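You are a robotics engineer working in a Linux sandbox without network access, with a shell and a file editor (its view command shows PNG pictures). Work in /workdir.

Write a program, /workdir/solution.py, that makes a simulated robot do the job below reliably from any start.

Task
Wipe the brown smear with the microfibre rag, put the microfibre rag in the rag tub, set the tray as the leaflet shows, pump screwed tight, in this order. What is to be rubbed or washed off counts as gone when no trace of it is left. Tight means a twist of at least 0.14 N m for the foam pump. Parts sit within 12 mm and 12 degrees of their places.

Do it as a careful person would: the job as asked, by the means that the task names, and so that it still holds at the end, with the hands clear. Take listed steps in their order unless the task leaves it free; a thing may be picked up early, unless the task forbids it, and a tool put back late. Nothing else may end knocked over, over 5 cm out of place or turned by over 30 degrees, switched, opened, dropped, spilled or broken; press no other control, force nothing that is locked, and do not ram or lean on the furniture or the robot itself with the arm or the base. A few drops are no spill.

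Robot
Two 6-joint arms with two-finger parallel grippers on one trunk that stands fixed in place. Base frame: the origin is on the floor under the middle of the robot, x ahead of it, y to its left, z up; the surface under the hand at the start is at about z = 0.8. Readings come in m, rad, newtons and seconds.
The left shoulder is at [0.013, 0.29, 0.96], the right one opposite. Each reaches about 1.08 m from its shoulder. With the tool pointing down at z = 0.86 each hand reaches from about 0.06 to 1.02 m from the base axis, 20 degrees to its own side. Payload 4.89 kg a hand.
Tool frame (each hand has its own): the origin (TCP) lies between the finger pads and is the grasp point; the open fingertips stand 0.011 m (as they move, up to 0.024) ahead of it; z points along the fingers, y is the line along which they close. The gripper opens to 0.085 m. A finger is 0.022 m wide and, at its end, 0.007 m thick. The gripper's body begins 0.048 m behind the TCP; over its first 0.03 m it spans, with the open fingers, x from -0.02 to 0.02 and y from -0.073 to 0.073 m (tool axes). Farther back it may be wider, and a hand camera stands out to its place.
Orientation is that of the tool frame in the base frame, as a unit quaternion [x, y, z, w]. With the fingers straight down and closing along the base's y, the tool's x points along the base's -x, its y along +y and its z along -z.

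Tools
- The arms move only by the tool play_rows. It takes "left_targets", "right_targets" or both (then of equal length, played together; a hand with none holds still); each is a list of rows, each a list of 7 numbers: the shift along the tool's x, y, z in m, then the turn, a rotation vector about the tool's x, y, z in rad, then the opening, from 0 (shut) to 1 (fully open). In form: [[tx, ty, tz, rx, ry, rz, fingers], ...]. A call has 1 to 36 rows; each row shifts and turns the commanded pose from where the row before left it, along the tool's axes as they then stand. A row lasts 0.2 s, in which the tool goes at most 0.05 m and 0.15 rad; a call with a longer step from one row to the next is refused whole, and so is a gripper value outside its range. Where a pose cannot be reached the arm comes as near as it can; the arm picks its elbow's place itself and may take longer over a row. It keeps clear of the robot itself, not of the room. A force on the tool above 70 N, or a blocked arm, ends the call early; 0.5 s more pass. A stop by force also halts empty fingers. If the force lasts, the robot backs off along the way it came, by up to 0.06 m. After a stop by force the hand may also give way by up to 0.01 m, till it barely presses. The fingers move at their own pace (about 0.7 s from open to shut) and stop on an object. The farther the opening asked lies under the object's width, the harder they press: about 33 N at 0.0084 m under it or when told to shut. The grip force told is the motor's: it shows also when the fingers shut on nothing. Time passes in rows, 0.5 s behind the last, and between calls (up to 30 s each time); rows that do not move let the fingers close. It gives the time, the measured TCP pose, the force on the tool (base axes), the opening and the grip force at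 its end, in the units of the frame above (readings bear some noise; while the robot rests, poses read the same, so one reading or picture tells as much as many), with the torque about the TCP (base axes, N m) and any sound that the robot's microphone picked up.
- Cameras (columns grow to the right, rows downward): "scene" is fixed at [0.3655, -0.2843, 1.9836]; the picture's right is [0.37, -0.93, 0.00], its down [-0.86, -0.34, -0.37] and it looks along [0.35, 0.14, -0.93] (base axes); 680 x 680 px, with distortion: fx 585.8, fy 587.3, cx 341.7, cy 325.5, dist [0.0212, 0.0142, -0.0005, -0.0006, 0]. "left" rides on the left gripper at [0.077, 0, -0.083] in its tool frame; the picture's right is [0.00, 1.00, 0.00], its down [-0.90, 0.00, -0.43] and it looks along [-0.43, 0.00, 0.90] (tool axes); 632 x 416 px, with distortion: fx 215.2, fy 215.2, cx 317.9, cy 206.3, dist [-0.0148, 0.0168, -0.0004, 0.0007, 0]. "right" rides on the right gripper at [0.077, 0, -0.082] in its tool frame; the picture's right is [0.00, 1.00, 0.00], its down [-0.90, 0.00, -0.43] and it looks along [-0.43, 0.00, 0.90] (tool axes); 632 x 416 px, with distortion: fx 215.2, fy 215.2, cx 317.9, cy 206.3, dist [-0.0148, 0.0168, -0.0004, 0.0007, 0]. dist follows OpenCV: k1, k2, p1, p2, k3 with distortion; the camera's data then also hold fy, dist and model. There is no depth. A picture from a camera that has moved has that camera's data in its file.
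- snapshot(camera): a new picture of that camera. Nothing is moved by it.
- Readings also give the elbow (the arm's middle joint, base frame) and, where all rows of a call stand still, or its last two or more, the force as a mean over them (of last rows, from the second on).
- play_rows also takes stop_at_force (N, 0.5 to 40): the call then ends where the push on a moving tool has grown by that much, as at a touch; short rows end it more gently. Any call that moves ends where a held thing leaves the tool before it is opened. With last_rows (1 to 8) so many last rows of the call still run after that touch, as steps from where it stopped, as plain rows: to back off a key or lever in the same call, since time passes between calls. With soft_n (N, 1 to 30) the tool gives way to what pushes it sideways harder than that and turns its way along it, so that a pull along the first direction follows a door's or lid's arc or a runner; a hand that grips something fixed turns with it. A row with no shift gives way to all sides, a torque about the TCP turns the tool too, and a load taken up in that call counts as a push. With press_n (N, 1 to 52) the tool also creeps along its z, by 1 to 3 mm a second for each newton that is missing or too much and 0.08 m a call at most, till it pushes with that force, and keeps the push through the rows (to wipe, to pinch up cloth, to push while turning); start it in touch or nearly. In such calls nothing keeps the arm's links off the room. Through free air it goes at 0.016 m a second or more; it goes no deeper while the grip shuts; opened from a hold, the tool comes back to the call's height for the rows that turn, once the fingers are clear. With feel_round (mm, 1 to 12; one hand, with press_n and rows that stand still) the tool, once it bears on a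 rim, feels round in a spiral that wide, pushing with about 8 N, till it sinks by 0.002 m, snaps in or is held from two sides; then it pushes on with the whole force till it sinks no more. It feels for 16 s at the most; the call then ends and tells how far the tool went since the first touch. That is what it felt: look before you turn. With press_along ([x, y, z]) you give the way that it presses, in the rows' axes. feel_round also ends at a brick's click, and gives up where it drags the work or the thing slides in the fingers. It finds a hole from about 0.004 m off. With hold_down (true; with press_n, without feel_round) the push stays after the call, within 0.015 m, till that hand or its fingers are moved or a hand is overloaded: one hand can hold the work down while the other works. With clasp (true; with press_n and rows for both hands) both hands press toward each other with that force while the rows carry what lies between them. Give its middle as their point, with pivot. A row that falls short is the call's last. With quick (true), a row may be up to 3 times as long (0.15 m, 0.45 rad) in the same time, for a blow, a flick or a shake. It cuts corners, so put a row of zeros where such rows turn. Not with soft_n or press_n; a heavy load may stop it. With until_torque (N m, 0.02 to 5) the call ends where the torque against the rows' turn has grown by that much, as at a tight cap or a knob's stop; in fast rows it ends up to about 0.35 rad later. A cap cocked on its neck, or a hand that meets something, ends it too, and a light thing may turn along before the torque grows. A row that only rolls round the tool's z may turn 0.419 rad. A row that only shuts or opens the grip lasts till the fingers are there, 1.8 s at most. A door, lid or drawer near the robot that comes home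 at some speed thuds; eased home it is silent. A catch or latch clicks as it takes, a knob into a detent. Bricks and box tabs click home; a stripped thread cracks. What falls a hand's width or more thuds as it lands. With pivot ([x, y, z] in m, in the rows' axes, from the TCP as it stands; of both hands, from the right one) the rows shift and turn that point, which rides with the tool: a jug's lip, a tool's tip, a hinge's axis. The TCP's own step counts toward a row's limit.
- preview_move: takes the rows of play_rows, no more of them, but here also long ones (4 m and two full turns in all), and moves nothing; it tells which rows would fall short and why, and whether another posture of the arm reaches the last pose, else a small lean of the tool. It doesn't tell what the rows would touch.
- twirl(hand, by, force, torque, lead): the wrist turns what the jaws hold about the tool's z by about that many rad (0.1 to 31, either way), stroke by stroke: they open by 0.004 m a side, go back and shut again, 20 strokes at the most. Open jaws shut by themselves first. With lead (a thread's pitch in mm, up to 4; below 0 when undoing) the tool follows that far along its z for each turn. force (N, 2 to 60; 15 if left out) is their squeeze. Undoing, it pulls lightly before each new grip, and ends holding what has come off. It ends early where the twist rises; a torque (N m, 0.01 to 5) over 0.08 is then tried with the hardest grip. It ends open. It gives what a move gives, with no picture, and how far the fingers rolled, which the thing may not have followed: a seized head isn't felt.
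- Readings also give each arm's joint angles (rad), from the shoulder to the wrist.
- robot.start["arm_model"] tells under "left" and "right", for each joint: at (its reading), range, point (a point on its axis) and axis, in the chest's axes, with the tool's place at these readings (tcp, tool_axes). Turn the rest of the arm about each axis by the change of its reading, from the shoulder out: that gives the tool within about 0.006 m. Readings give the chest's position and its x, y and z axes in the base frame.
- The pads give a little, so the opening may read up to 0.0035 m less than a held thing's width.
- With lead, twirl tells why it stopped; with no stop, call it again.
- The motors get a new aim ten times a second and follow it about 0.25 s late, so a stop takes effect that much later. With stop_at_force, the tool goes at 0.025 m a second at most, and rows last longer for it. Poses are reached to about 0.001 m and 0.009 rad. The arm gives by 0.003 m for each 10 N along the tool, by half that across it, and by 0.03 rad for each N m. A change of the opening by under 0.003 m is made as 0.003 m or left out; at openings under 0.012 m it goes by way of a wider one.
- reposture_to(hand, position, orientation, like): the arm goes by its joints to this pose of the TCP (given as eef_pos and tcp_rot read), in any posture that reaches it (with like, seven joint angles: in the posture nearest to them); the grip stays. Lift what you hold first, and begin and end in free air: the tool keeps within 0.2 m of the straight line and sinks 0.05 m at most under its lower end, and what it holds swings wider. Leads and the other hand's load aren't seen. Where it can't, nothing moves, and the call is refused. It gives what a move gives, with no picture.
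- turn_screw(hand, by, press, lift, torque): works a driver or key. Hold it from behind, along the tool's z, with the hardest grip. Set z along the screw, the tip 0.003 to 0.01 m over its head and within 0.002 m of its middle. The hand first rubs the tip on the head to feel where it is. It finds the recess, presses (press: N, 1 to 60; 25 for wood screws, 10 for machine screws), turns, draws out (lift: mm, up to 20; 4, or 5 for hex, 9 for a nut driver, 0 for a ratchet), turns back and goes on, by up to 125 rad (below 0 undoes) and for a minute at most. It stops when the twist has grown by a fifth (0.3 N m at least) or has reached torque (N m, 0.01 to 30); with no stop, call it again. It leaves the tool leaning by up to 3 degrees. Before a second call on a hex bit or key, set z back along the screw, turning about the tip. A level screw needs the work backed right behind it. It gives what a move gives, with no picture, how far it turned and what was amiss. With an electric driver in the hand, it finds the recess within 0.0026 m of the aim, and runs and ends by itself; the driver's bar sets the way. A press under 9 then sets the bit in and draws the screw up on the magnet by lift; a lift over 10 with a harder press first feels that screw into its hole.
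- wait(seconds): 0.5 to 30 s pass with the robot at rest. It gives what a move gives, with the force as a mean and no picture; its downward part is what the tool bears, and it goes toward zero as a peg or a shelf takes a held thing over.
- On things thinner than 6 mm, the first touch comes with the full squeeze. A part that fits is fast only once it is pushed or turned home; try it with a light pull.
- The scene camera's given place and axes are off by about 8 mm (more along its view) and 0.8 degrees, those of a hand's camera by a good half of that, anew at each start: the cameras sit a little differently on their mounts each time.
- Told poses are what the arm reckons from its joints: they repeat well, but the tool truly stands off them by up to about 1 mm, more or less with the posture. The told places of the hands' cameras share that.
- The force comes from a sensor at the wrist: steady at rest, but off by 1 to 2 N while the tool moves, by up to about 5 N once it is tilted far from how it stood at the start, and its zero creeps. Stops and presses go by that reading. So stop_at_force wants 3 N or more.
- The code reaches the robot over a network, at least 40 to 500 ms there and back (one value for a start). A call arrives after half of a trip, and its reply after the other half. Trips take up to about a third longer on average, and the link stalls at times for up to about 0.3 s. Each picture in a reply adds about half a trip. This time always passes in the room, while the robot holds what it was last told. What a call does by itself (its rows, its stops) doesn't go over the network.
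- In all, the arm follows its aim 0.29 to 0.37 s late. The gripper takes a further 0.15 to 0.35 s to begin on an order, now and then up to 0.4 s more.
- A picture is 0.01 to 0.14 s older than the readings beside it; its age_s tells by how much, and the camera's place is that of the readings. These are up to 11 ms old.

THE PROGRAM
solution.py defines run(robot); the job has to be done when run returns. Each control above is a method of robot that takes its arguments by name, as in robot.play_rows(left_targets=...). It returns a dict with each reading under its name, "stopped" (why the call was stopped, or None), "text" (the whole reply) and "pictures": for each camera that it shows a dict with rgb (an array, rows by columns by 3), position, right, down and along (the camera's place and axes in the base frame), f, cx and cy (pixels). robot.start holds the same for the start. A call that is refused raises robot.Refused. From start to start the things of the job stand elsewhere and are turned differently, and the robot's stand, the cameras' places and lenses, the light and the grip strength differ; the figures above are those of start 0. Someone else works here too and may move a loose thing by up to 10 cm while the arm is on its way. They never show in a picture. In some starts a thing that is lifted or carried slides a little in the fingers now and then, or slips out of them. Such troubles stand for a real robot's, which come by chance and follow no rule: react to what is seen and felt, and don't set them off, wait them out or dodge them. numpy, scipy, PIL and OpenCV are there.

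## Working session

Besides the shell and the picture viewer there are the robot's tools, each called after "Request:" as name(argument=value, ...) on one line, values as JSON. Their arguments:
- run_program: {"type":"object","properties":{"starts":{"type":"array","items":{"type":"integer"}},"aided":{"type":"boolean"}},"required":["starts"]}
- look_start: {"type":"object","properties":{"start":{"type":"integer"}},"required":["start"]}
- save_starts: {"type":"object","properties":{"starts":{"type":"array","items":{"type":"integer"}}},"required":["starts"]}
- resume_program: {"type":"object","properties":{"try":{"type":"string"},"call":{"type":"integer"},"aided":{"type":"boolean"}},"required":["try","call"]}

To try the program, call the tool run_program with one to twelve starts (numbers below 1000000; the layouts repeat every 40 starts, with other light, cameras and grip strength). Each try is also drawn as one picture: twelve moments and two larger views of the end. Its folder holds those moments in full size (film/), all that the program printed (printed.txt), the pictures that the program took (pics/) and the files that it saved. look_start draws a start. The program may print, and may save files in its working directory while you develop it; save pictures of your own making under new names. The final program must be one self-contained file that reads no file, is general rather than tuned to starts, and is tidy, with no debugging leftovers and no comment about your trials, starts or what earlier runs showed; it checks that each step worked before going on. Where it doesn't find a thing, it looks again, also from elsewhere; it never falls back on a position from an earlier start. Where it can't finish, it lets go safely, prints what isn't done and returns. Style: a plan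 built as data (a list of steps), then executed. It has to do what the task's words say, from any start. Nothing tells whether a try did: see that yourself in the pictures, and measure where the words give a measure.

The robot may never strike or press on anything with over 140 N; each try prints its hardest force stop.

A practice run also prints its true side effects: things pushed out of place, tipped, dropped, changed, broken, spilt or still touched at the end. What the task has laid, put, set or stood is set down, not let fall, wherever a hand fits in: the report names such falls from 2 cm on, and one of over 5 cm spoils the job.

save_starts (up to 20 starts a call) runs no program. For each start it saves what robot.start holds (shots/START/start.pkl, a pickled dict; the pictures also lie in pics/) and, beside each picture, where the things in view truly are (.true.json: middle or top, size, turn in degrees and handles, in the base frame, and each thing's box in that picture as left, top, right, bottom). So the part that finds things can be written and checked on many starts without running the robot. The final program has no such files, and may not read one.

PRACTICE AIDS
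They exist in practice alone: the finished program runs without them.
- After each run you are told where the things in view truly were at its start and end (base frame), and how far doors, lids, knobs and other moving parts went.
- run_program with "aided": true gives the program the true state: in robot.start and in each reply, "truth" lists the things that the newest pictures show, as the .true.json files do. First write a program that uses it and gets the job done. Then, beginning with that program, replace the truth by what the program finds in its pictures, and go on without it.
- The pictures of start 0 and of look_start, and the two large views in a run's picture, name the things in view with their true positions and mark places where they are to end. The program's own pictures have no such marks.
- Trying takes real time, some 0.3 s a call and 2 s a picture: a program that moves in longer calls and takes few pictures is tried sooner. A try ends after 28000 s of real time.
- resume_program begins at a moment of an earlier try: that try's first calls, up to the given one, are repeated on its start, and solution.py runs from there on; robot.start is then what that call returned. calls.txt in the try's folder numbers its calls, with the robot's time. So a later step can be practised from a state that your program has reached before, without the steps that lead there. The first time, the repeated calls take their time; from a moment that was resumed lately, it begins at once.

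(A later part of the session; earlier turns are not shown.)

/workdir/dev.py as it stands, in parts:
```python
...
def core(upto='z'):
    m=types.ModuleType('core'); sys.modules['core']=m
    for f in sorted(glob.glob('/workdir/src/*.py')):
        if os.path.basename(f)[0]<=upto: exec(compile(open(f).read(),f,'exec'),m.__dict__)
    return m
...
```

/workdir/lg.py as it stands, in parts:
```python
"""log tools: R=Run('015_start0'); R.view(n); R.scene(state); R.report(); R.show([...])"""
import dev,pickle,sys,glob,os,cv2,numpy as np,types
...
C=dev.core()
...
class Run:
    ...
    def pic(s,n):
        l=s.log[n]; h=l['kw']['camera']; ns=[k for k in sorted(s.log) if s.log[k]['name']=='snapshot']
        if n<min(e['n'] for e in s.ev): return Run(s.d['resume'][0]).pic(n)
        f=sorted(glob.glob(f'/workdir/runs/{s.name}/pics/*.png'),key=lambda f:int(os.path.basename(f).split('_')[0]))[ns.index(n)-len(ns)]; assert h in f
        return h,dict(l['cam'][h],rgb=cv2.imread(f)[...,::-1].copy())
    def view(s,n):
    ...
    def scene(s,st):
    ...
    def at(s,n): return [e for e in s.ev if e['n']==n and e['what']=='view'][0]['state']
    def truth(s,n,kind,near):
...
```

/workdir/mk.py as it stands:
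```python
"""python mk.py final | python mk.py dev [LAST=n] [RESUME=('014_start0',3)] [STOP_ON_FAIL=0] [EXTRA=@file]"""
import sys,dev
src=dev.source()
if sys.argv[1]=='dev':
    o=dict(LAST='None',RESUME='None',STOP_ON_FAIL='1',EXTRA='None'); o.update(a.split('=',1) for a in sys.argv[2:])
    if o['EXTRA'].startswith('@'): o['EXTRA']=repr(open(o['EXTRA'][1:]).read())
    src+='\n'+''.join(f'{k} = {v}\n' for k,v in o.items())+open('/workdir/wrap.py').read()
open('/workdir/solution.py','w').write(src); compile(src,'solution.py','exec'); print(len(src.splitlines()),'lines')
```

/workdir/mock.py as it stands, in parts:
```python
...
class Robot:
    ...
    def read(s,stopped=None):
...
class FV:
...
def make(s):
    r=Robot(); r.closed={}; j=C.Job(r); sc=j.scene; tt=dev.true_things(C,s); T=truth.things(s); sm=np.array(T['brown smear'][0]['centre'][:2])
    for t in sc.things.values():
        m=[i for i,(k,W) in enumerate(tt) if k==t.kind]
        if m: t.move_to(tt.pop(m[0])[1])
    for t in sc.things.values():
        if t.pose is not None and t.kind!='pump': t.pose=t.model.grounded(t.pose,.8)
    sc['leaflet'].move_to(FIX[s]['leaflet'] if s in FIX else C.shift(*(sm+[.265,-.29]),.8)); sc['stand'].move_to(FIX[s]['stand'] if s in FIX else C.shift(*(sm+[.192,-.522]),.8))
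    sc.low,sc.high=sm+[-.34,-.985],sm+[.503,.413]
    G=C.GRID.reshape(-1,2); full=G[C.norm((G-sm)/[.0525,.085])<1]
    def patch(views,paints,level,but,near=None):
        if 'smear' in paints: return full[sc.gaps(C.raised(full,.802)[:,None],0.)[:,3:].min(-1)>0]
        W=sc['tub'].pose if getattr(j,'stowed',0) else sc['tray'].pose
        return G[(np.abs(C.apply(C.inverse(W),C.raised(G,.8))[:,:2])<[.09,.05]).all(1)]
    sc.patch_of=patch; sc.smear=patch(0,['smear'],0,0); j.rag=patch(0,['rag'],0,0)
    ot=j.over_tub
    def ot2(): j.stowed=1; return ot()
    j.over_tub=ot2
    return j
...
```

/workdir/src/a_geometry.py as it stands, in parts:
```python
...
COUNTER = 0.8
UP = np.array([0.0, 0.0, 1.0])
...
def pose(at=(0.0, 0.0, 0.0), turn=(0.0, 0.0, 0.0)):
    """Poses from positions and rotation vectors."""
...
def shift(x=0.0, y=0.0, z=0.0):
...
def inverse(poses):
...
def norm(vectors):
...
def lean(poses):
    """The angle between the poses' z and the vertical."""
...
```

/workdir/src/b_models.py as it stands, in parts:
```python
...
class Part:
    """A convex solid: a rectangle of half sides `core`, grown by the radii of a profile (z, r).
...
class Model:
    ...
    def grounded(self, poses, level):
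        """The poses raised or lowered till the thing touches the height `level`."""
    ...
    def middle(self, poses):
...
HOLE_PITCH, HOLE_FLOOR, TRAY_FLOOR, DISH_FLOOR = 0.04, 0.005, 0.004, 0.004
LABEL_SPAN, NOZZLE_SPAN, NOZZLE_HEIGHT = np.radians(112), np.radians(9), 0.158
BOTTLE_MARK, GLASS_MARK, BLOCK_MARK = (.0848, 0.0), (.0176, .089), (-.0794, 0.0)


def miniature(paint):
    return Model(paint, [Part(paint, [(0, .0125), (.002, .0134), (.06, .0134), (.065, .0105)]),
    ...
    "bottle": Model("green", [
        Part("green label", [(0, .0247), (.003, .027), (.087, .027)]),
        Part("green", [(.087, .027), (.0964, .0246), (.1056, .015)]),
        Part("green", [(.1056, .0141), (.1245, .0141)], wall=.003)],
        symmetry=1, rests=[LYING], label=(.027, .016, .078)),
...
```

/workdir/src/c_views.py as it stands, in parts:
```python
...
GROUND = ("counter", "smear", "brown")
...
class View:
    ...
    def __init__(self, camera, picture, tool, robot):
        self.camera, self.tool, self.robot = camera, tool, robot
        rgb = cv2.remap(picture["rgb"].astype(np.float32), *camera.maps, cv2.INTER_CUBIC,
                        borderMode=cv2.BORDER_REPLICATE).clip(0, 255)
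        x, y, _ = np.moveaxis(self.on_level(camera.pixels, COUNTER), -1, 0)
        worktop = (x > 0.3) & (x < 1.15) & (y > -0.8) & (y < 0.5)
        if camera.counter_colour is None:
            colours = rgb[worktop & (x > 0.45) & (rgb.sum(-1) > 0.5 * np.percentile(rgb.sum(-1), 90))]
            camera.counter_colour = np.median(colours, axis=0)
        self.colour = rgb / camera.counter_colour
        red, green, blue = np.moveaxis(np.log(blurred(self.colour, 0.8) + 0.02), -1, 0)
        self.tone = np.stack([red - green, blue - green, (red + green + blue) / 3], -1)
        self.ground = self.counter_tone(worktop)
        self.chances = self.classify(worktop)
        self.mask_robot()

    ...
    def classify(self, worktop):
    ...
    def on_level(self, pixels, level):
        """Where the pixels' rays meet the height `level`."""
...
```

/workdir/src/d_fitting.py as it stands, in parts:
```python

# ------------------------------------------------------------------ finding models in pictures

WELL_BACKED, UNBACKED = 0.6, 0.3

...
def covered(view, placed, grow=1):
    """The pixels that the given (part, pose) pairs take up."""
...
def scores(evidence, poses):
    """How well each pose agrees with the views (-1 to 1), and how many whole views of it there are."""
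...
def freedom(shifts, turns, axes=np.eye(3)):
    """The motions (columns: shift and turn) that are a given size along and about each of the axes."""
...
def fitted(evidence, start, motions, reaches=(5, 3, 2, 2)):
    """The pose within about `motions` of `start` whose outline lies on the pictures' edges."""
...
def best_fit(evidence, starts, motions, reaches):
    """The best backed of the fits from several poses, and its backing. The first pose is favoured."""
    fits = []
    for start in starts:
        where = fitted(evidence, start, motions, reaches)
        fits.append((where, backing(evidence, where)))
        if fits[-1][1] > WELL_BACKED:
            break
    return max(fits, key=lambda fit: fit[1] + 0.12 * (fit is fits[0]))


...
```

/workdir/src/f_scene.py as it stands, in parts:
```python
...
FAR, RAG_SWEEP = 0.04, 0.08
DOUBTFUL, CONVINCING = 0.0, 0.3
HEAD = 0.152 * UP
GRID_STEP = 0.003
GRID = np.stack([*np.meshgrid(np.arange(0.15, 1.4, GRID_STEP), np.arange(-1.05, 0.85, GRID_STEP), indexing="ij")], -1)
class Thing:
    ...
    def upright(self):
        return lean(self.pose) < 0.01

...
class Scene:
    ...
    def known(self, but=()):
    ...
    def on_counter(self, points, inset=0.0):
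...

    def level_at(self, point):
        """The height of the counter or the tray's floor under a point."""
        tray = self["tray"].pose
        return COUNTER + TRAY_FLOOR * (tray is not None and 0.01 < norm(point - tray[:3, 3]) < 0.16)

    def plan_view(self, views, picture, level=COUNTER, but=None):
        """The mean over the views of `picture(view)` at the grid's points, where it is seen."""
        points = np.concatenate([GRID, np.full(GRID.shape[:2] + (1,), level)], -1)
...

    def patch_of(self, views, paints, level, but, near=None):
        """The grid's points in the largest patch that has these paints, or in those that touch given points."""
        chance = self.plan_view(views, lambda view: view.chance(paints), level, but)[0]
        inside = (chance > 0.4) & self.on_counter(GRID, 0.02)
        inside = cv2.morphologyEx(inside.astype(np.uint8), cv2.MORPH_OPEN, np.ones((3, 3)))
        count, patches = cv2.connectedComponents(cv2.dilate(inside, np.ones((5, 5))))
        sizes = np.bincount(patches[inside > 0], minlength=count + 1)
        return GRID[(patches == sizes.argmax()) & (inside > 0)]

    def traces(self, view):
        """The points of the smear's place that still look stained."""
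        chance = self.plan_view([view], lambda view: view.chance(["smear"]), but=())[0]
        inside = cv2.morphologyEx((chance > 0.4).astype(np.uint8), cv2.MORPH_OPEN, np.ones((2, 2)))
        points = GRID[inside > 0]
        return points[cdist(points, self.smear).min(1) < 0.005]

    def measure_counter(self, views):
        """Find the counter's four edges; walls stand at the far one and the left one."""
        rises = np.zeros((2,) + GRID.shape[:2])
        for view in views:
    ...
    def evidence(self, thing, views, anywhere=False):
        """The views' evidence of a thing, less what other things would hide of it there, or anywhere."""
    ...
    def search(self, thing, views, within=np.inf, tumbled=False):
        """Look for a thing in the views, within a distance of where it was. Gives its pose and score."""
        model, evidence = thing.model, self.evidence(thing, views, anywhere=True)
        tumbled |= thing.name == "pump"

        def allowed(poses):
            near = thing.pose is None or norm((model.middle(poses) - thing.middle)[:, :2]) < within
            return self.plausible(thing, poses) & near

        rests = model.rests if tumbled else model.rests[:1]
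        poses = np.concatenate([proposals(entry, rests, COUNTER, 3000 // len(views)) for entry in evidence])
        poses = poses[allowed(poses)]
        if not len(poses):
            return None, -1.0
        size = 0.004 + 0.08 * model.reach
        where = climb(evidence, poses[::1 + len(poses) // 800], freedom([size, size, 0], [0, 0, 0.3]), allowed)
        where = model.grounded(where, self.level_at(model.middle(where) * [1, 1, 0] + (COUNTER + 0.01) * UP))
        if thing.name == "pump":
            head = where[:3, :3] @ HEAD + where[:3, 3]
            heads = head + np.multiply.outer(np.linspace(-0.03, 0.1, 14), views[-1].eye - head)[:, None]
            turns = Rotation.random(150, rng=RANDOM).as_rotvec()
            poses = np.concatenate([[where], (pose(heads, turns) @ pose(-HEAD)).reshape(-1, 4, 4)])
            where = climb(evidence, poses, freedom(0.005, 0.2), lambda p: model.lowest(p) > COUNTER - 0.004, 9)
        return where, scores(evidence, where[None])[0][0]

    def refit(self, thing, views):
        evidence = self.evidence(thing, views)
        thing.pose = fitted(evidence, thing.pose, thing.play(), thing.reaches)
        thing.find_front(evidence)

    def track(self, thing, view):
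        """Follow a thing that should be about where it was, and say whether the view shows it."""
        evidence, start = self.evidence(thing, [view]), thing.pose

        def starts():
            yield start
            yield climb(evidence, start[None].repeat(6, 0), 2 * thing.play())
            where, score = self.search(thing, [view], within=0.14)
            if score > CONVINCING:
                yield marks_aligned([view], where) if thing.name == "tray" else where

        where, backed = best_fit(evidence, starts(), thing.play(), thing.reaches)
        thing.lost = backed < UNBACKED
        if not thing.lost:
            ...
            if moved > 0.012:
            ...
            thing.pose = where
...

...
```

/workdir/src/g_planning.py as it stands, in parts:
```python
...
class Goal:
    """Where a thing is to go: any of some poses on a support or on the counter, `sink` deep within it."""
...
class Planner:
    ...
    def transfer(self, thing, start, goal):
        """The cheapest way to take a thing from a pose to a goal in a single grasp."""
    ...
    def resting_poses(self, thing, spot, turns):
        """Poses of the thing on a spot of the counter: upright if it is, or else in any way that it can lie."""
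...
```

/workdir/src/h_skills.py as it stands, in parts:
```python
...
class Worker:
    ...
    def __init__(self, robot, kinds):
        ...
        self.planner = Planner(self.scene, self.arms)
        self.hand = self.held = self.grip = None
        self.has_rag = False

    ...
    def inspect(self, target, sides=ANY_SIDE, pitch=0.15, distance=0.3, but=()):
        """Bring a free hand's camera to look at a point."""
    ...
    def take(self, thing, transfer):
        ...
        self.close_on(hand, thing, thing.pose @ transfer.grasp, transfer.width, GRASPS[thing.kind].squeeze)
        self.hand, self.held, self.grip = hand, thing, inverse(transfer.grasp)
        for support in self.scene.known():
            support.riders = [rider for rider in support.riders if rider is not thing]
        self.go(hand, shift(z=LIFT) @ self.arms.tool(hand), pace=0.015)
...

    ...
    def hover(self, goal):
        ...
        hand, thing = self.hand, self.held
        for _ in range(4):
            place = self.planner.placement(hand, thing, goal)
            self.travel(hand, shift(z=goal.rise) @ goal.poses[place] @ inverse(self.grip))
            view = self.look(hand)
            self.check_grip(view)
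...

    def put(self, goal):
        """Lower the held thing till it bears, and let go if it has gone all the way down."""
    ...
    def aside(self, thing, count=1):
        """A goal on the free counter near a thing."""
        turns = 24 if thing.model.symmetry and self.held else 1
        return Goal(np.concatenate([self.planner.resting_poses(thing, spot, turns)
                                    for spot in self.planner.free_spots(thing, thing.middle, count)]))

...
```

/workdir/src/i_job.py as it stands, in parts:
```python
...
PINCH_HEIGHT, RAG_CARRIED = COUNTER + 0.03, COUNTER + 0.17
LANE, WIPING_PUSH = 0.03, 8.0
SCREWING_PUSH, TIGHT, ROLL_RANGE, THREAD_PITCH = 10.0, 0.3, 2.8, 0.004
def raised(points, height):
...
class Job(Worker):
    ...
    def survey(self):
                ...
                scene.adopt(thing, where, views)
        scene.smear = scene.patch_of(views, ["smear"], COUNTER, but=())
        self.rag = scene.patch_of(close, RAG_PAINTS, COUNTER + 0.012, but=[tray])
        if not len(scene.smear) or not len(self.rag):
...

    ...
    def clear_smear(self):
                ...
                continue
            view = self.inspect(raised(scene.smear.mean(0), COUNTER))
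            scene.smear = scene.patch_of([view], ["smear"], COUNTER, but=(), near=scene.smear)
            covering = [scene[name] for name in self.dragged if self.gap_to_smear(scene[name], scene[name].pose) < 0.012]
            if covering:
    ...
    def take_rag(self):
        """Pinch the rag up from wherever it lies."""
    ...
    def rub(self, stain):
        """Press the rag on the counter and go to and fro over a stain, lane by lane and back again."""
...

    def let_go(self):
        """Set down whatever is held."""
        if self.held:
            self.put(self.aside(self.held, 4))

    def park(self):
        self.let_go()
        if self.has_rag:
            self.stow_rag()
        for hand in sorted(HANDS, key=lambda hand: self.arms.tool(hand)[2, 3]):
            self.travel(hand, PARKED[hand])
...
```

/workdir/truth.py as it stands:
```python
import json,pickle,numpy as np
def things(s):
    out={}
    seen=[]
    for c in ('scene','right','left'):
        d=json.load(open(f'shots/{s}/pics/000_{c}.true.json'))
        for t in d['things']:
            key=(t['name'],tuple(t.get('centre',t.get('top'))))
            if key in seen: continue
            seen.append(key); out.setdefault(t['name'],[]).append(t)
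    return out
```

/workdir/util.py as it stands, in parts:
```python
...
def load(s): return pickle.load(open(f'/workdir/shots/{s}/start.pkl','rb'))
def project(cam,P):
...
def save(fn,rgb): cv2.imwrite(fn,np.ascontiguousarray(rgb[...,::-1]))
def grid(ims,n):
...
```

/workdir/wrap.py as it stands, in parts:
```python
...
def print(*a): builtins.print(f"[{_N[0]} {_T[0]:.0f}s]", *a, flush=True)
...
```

View /workdir/v/a.png

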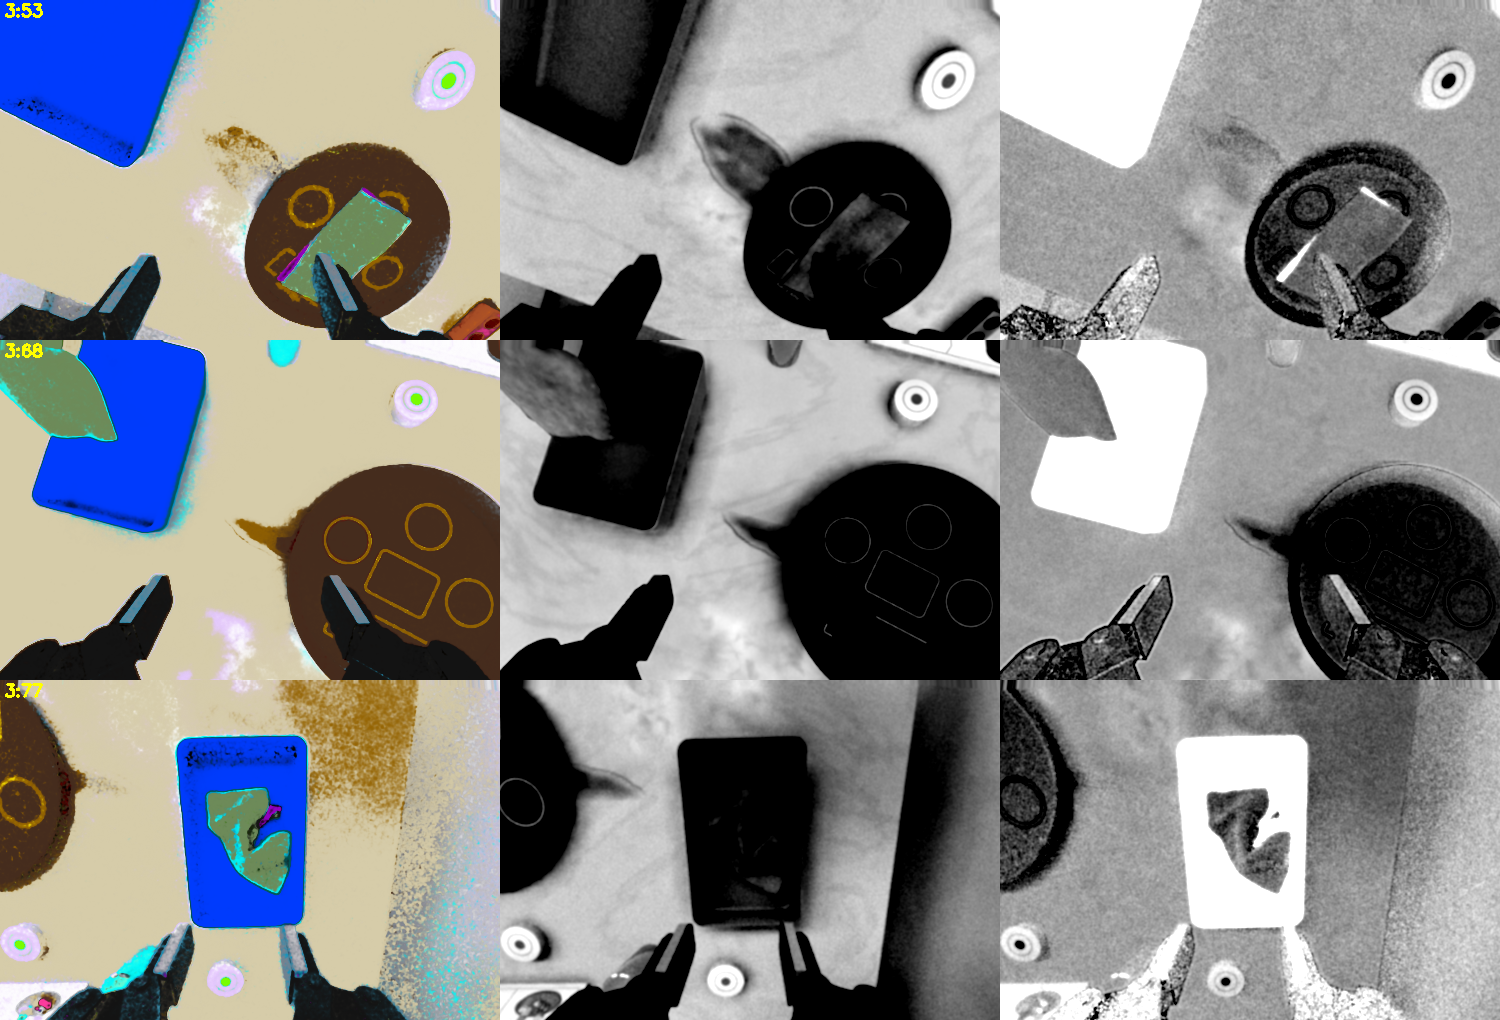

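```bash
cd /workdir && export OMP_NUM_THREADS=1 && cat util.py | head -30 && cat > t1.py <<'E'
import truth,numpy as np,cv2
from util import *
ims=[]
for s in range(40):
    st=load(s); c=st['pictures']['left']; t=truth.things(s)['brown smear'][0]; x,y=t['centre'][:2]
    X,Y=np.meshgrid(np.arange(x+.08,x-.08,-.001),np.arange(y+.12,y-.12,-.001),indexing='ij')
    P=np.stack([X,Y,0*X+.8],-1).reshape(-1,3); uv=project(c,P).reshape(X.shape+(2,)).astype(np.float32)
    im=cv2.remap(c['rgb'],uv,None,cv2.INTER_CUBIC)[:160,:240]; im=np.clip(im/np.percentile(im,80,axis=(0,1))*200,0,255).astype(np.uint8); im=np.ascontiguousarray(im)
    cv2.rectangle(im,(35,28),(205,132),(255,0,0),1); cv2.putText(im,f"{s} {t['yaw']:.0f} {t['size'][0]}",(2,14),0,.5,(255,255,0),1); ims.append(im)
save('v/a.png',grid(ims,7))
E
python t1.py && echo ok
```

```text
import numpy as np, cv2, pickle
def load(s): return pickle.load(open(f'/workdir/shots/{s}/start.pkl','rb'))
def project(cam,P):
    P=np.asarray(P,float); d=P-np.asarray(cam['position'])
    z=d@np.asarray(cam['along']); x=d@np.asarray(cam['right'])/z; y=d@np.asarray(cam['down'])/z
    k1,k2,p1,p2,k3=cam.get('dist',[0]*5); r2=x*x+y*y
    g=1+k1*r2+k2*r2*r2+k3*r2**3
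    xd=x*g+2*p1*x*y+p2*(r2+2*x*x); yd=y*g+p1*(r2+2*y*y)+2*p2*x*y
    return np.stack([cam['f']*xd+cam['cx'],cam.get('fy',cam['f'])*yd+cam['cy']],-1)
def ortho(cam,x0,x1,y0,y1,z,res):
    xs=np.arange(x1,x0,-res); ys=np.arange(y1,y0,-res)
    X,Y=np.meshgrid(xs,ys,indexing='ij')
    uv=project(cam,np.stack([X,Y,np.full_like(X,z)],-1)).astype(np.float32)
    return cv2.remap(cam['rgb'],uv[...,0],uv[...,1],cv2.INTER_CUBIC)
def save(fn,rgb): cv2.imwrite(fn,np.ascontiguousarray(rgb[...,::-1]))
def grid(ims,n):
    h=max(i.shape[0] for i in ims); w=max(i.shape[1] for i in ims)
    ims=[cv2.copyMakeBorder(i,0,h-i.shape[0],0,w-i.shape[1],cv2.BORDER_CONSTANT) for i in ims]
    while len(ims)%n: ims.append(np.zeros_like(ims[0]))
    return np.vstack([np.hstack(ims[i:i+n]) for i in range(0,len(ims),n)])
def ld(fn): return pickle.load(open(fn,'rb'))
def ray(cam,uv):
    K=np.array([[cam['f'],0,cam['cx']],[0,cam.get('fy',cam['f']),cam['cy']],[0,0,1.]])
    n=cv2.undistortPoints(np.array(uv,float).reshape(-1,1,2),K,np.array(cam['dist'],float)).reshape(-1,2)
    d=n[:,:1]*cam['right']+n[:,1:]*cam['down']+cam['along']
    return (d/np.linalg.norm(d,axis=1,keepdims=True)).squeeze()
def onz(cam,uv,z):
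    d=ray(cam,uv); return cam['position']+d*((z-cam['position'][2])/d[...,2])[...,None]
def tri(obs):
    A=np.zeros((3,3)); b=np.zeros(3)
ok
```

View /workdir/v/a.png

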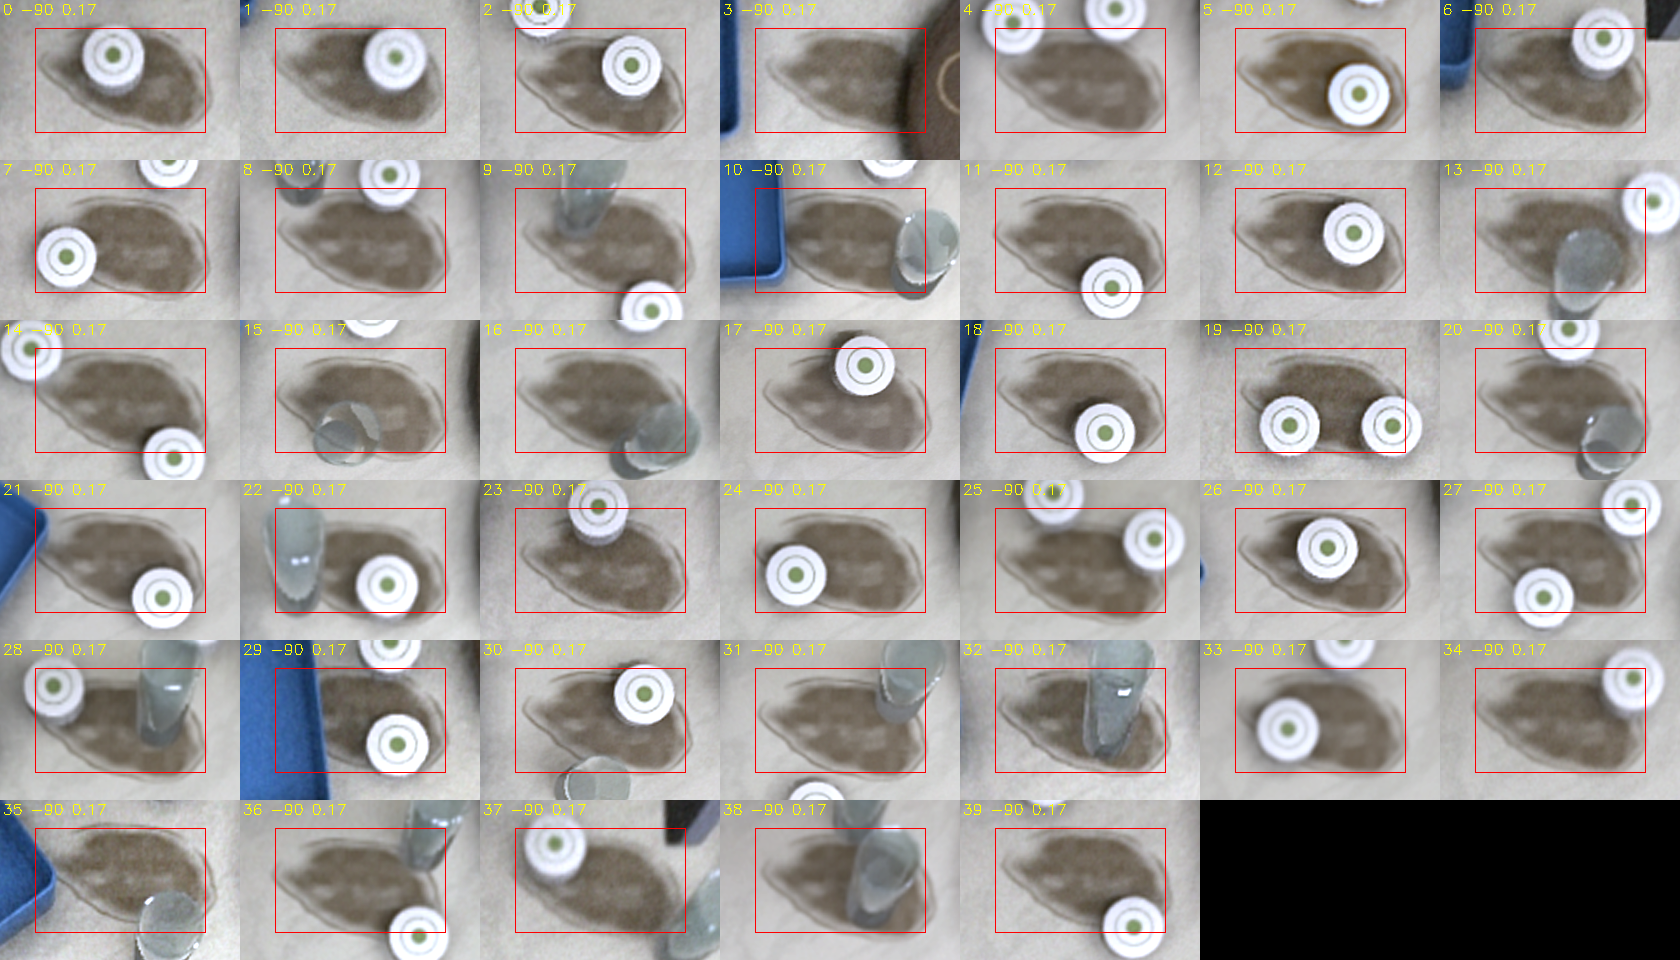

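```bash
cd /workdir && export OMP_NUM_THREADS=1 && cat > ed.py <<'E'
import glob
def rep(old,new,cnt=1):
    hits=[(f,open(f).read()) for f in sorted(glob.glob('/workdir/src/*.py'))]; hits=[(f,t) for f,t in hits if old in t]
    assert len(hits)==1 and hits[0][1].count(old)==cnt,(len(hits),[t.count(old) for f,t in hits],old[:70])
    open(hits[0][0],'w').write(hits[0][1].replace(old,new))
def fn(name,new,cls=True):
    """replace the whole def (method if cls) by new text"""
    import re
    ind='    ' if cls else ''
    hits=[(f,open(f).read()) for f in sorted(glob.glob('/workdir/src/*.py'))]; hits=[(f,t) for f,t in hits if f'\n{ind}def {name}(' in t]
    assert len(hits)==1 and hits[0][1].count(f'\n{ind}def {name}(')==1,(name,len(hits)); f,t=hits[0]
    a=t.index(f'\n{ind}def {name}(')+1; m=re.search(r'\n+(?= {0,%d}\S)'%len(ind),t[a:]); b=a+m.start() if m else len(t.rstrip('\n'))
    open(f,'w').write(t[:a]+new.strip('\n')+t[b:] if new.strip() else t[:a].rstrip('\n')+t[b:])
E
cat > t1.py <<'E'
from ed import *
rep('''        Part("green label", [(0, .0247), (.003, .027), (.087, .027)]),
        Part("green", [(.087, .027), (.0964, .0246), (.1056, .015)]),
''','''        Part("green label", [(0, .0247), (.003, .027), (.087, .027), (.0964, .0246), (.1056, .015)]),
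''')
rep('''BOTTLE_MARK, GLASS_MARK, BLOCK_MARK = (.0848, 0.0), (.0176, .089), (-.0794, 0.0)
''','''BOTTLE_MARK, GLASS_MARK, BLOCK_MARK = (.0848, 0.0), (.0176, .089), (-.0794, 0.0)
SMEAR_OUTLINE = np.array([(.025, .084), (.045, .045), (.048, -.005), (.028, -.06), (-.015, -.087),
                          (-.043, -.08), (-.052, -.045), (-.04, .01), (-.012, .058)])
''')
fn('patch_of','''
    def patch_of(self, views, paints, level, but):
        """The grid's points in the largest patch that has these paints."""
        chance = self.plan_view(views, lambda view: view.chance(paints), level, but)[0]
        inside = (chance > 0.4) & self.on_counter(GRID, 0.02)
        inside = cv2.morphologyEx(inside.astype(np.uint8), cv2.MORPH_OPEN, np.ones((3, 3)))
        count, patches = cv2.connectedComponents(cv2.dilate(inside, np.ones((5, 5))))
        sizes = np.bincount(patches[inside > 0], minlength=count + 1)
        return GRID[(patches == sizes.argmax()) & (inside > 0)]

    def locate_smear(self, views):
        """Lay the smear's outline where the counter is darker within it than round it. Gives how well it fits."""
        dark, seen = self.plan_view(views, lambda view: view.shade.clip(0, 0.4) * view.chance(GROUND), but=())
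        shape = cv2.fillConvexPoly(np.zeros((81, 81), np.float32), (SMEAR_OUTLINE[:, ::-1] / GRID_STEP + 40.5).astype(np.int32), 1)
        rim = cv2.dilate(shape, np.ones((13, 13))) - shape
        fit = cv2.filter2D((dark / 0.2 - 1) * (seen & self.on_counter(GRID, 0.04)), -1, shape / shape.sum() - rim / rim.sum())
        centre = GRID.reshape(-1, 2)[fit.argmax()]
        if fit.max() > SMEAR_FITS:
            self.smear = centre + (np.argwhere(shape) - 40) * GRID_STEP
        return fit.max()
''')
fn('traces','''
    def traces(self, view):
        """The points on and round the smear's place that look darker than the counter next to them."""
        shade = view.shade.clip(0)
        spots = cv2.morphologyEx(shade, cv2.MORPH_TOPHAT, np.ones((35, 35))) > 0.11
        spots &= ~(view.unseen | covered(view, [(part, thing.pose) for thing in self.known() for part in thing.model.solids], 5))
        spots = cv2.morphologyEx(spots.astype(np.uint8), cv2.MORPH_OPEN, np.ones((2, 3)))
        points = view.on_level(view.camera.pixels[spots > 0], COUNTER)[:, :2]
        return points[cdist(points, self.smear[::3]).min(1) < 0.008]
''')
rep('DOUBTFUL, CONVINCING = 0.0, 0.3','DOUBTFUL, CONVINCING, SMEAR_FITS = 0.0, 0.3, 0.6')
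rep('''        self.chances = self.classify(worktop)
''','''        self.shade = self.ground[..., 2] - self.tone[..., 2]
        self.chances = self.classify(worktop)
''')
E
python t1.py && cat > t2.py <<'E'
from lg import *
import truth
ims=[]
for r in ['014_start0','014_start1','015_start0','015_start3','015_start5','015_start12']:
    R=Run(r); s=int(r[9:]); sn=[n for n in sorted(R.log) if R.log[n]['name']=='snapshot']; st=dict(R.d['steps'])[1]
    sc=R.scene(st); vs=[R.view(n) for n in sn[:10]]; f=sc.locate_smear(vs); c=truth.things(s)['brown smear'][0]['centre'][:2]
    dark,seen=sc.plan_view(vs,lambda v:v.shade.clip(0,.4)*v.chance(C.GROUND),but=())
    print(r,round(f,2),((sc.smear.min(0)+sc.smear.max(0))/2-c).round(3))
    ims.append(np.repeat((255-dark*600*seen-60*~seen).astype(np.uint8)[::-1,::-1][40:380,30:600,None],3,2))
    if 3 in dict(R.d['steps']):
        for n in [n for n in sn if dict(R.d['steps'])[3]['n']-1<=n<=dict(R.d['steps'])[3]['n']+9]:
            v=R.view(n); s2=R.scene(R.at(n)); s2.smear=sc.smear; print('  traces',n,len(s2.traces(v)))
save('v/a.png',grid(ims,3))
E
python t2.py
```

```text
014_start0 1.24 [-0.001  0.001]
014_start1 1.13 [-0.003 -0.004]
015_start0 1.24 [-0.001  0.001]
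015_start3 1.01 [-0.004  0.004]
  traces 68 1689
  traces 70 3917
  traces 77 2210
015_start5 1.11 [-0.006 -0.001]
015_start12 1.15 [-0.003 -0.003]
```

View /workdir/v/a.png

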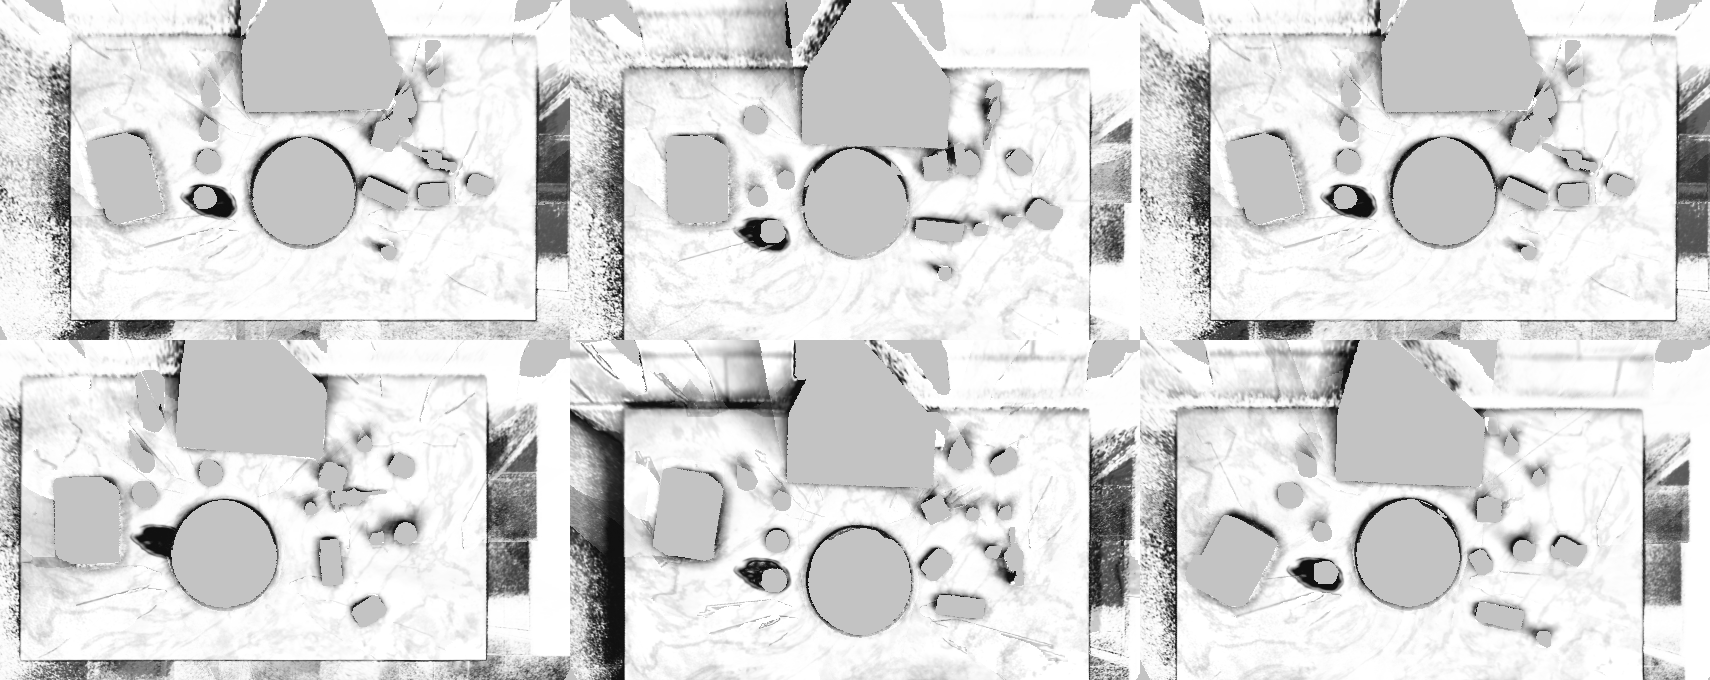

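```bash
cd /workdir && export OMP_NUM_THREADS=1 && cat > t1.py <<'E'
from ed import *
rep('0.0, 0.3, 0.6','0.0, 0.3, 0.45')
rep('return lean(self.pose) < 0.01','return lean(self.pose) < 0.35')
fn('play','''
    def play(self, views=1):
        """The motions by which the believed pose may be wrong.

        Things slide and turn where they rest. The pump may lie anyhow, but that takes two views to tell.
        """
        if self.kind == "pump" and views > 1:
            return freedom(0.004, [0.1, 0.1, 0], self.pose[:3, :3])
        turns = self.model.symmetry > 1 or self.model.reach > 0.1 or not self.upright
        return freedom([0.004, 0.004, 0], [0, 0, turns * min(0.15, 0.006 / self.model.reach)])
''')
fn('level_at','')
rep('''        where = model.grounded(where, self.level_at(model.middle(where) * [1, 1, 0] + (COUNTER + 0.01) * UP))
        if thing.name == "pump":
''','''        tray = self["tray"]
        if thing is not tray and norm((model.middle(where) - tray.middle)[:2]) < 0.14:
            where = shift(z=TRAY_FLOOR) @ where
        if thing.name == "pump" and len(views) > 1:
''')
rep('thing.pose = fitted(evidence, thing.pose, thing.play(), thing.reaches)','thing.pose = fitted(evidence, thing.pose, thing.play(len(views)), thing.reaches)')
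rep('''        evidence, start = self.evidence(thing, [view]), thing.pose

''','''        evidence, start = self.evidence(thing, [view]), thing.pose
        if scores(evidence, start[None])[1] < 0.15:
            return not thing.lost

''')
rep('WELL_BACKED, UNBACKED = 0.6, 0.3','WELL_BACKED, UNBACKED = 0.55, 0.3')
rep('fit[1] + 0.12 * (fit is fits[0])','fit[1] + 0.2 * (fit is fits[0])')
rep('''        turns = 24 if thing.model.symmetry and self.held else 1
        return Goal(np.concatenate([self.planner.resting_poses(thing, spot, turns)
''','''        return Goal(np.concatenate([self.planner.resting_poses(thing, spot, 24 if self.held else 8)
''')
rep('''        self.hand = self.held = self.grip = None
''','''        self.hand = self.held = self.grip = self.origin = None
''')
rep('''        self.hand, self.held, self.grip = hand, thing, inverse(transfer.grasp)
''','''        self.hand, self.held, self.grip = hand, thing, inverse(transfer.grasp)
        self.origin = Goal(thing.pose[None])
''')
fn('let_go','''
    def let_go(self):
        """Set down whatever is held, on the free counter or else where it was taken from."""
        if self.held:
            try:
                self.put(self.aside(self.held, 4))
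            except Setback:
                if self.held:
                    self.put(self.origin)
''')
rep('''        scene.smear = scene.patch_of(views, ["smear"], COUNTER, but=())
''','''        scene.locate_smear(views)
''')
rep('''            view = self.inspect(raised(scene.smear.mean(0), COUNTER))
            scene.smear = scene.patch_of([view], ["smear"], COUNTER, but=(), near=scene.smear)
''','''            scene.locate_smear([self.inspect(raised(scene.smear.mean(0), COUNTER))])
''')
rep('''        for _ in range(4):
            self.take_rag()
            self.rub(stain)
''','''        for _ in range(2):
            self.take_rag()
            self.rub(stain)
''')
rep('LANE, WIPING_PUSH = 0.03, 8.0','LANE, WIPING_PUSH = 0.025, 8.0')
E
python t1.py && python - <<'E'
t=open('/workdir/mock.py').read()
t=t.replace("sc.patch_of=patch; sc.smear=patch(0,['smear'],0,0)","sc.patch_of=patch; sc.smear=full; sc.locate_smear=lambda v:1")
t=t.replace("full=G[C.norm((G-sm)/[.0525,.085])<1]","full=G[np.max((G-sm)@(E:=C.ConvexHull(C.SMEAR_OUTLINE).equations)[:,:2].T+E[:,2],1)<0]")
open('/workdir/mock.py','w').write(t)
E
(python mock.py '[0,1,4,3]' > m0.txt & python mock.py '[5,7,8,29]' > m1.txt; wait; cat m0.txt m1.txt); python rt.py 015_start3 bottle,pump,tray t | head -30
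```

```text
0 561s cpu 8 ease 0.3 
1 566s cpu 11 ease 0.5 pump:r c2.1 t2 aside
4 548s cpu 9 ease 0.4 
3 595s cpu 10 ease -0.1 drag tray [-0.01 -0.04]; drag tray [-0.01 -0.04]; drag tray [0.02 0.08]; pump:r c2.5 t7 aside
5 546s cpu 9 ease 0.5 
7 562s cpu 9 ease 0.8 
8 548s cpu 9 ease -0.1 
29 592s cpu 9 ease 0.4 drag tub [-0.    0.04]; drag tub [-0.    0.04]; drag tub [ 0.01 -0.08]
3 80 rack bottle | 0.0,0.0,0.5 0d -> -0.6,0.0,0.5 0d b0.61 s0.66  
3 82 rack bottle | 0.0,0.0,0.5 0d -> 0.6,-1.3,0.5 0d b0.86 s0.70  
3 87 hand bottle | 0.0,0.0,0.0 0d -> 0.2,-0.7,0.8 1d b0.59 s0.56  
3 89 hand bottle | 0.0,0.0,0.0 0d -> -7.1,8.7,-4.9 13d lean13/0 b0.55 s0.79  0.4s
3 89 rack tray | 0.0,0.0,4.0 0d -> 0.9,-0.4,0.0 0d b0.91 s0.61  
3 91 hand bottle | 0.0,0.0,0.0 0d -> -11.4,10.3,3.7 24d lean24/0 b0.54 s0.80  0.4s
3 91 rack tray | 0.0,0.0,4.0 0d -> 0.9,-0.2,0.0 0d b0.87 s0.64  0.3s
3 96 rack bottle | 0.0,0.0,0.5 0d -> -0.3,-0.6,0.5 24d b0.74 s0.48  
3 98 rack bottle | 0.0,0.0,0.5 0d -> 0.6,-0.4,0.5 62d b0.75 s0.69  
3 100 rack bottle | 0.0,0.0,0.5 0d -> 0.4,-0.1,0.5 2d b0.76 s0.82  
3 102 rack bottle | 0.0,0.0,0.5 0d -> 0.4,0.0,0.5 2d b0.77 s0.84  
3 104 rack bottle | 0.0,0.0,0.5 0d -> -0.8,0.1,0.5 0d b0.73 s0.45  
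3 109 hand bottle | 0.0,0.0,0.0 0d -> -0.0,0.0,1.1 1d b0.62 s0.48  
3 111 hand bottle | 0.0,0.0,0.0 0d -> 1.7,-0.8,5.1 16d lean16/0 b0.49 s0.47  0.4s
3 111 rack tray | 0.0,0.0,4.0 0d -> -0.7,-0.3,4.0 0d b0.60 s0.61  
3 116 rack bottle | 0.0,0.0,0.5 0d -> 0.1,-0.1,0.5 24d b0.67 s0.54  
3 118 rack bottle | 0.0,0.0,0.5 0d -> 0.6,-0.5,0.5 2d b0.74 s0.82  
3 120 rack bottle | 0.0,0.0,0.5 0d -> 0.2,-0.6,0.5 0d b0.78 s0.83  
3 122 rack bottle | 0.0,0.0,0.5 0d -> 0.1,-0.5,0.5 0d b0.72 s0.81  
3 124 rack bottle | 0.0,0.0,0.5 0d -> 0.7,-0.4,0.5 0d b0.78 s0.75  
3 129 hand bottle | 0.0,0.0,0.0 0d -> -0.0,-0.2,0.8 0d b0.72 s0.62  
3 131 hand bottle | 0.0,0.0,0.0 0d -> 0.3,-0.1,-0.7 1d b0.58 s0.67  
3 131 rack tray | 0.0,0.0,4.0 0d -> 0.2,0.1,4.0 0d b0.61 s0.44  
3 133 hand bottle | 0.0,0.0,0.0 0d -> -0.2,-0.3,-0.2 1d b0.65 s0.63  
3 133 rack tray | 0.0,0.0,4.0 0d -> -0.5,0.3,4.0 0d b0.60 s0.55  
3 138 rack bottle | 0.0,0.0,4.5 0d -> -0.8,-0.4,4.5 0d b0.81 s0.72  
3 140 rack bottle | 0.0,0.0,4.5 0d -> -0.5,-2.0,4.5 2d b0.70 s0.77  
3 142 rack pump | 0.0,0.0,0.0 0d lean93/93 -> 0.9,-1.1,-0.3 9d lean93/93 b0.80 s0.82  
3 144 rack pump | 0.0,0.0,0.0 0d lean93/93 -> -1.5,-0.4,2.3 9d lean93/93 b0.60 s0.72  
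```

```bash
cd /workdir && python mk.py dev STOP_ON_FAIL=0
```

```text
2091 lines
```

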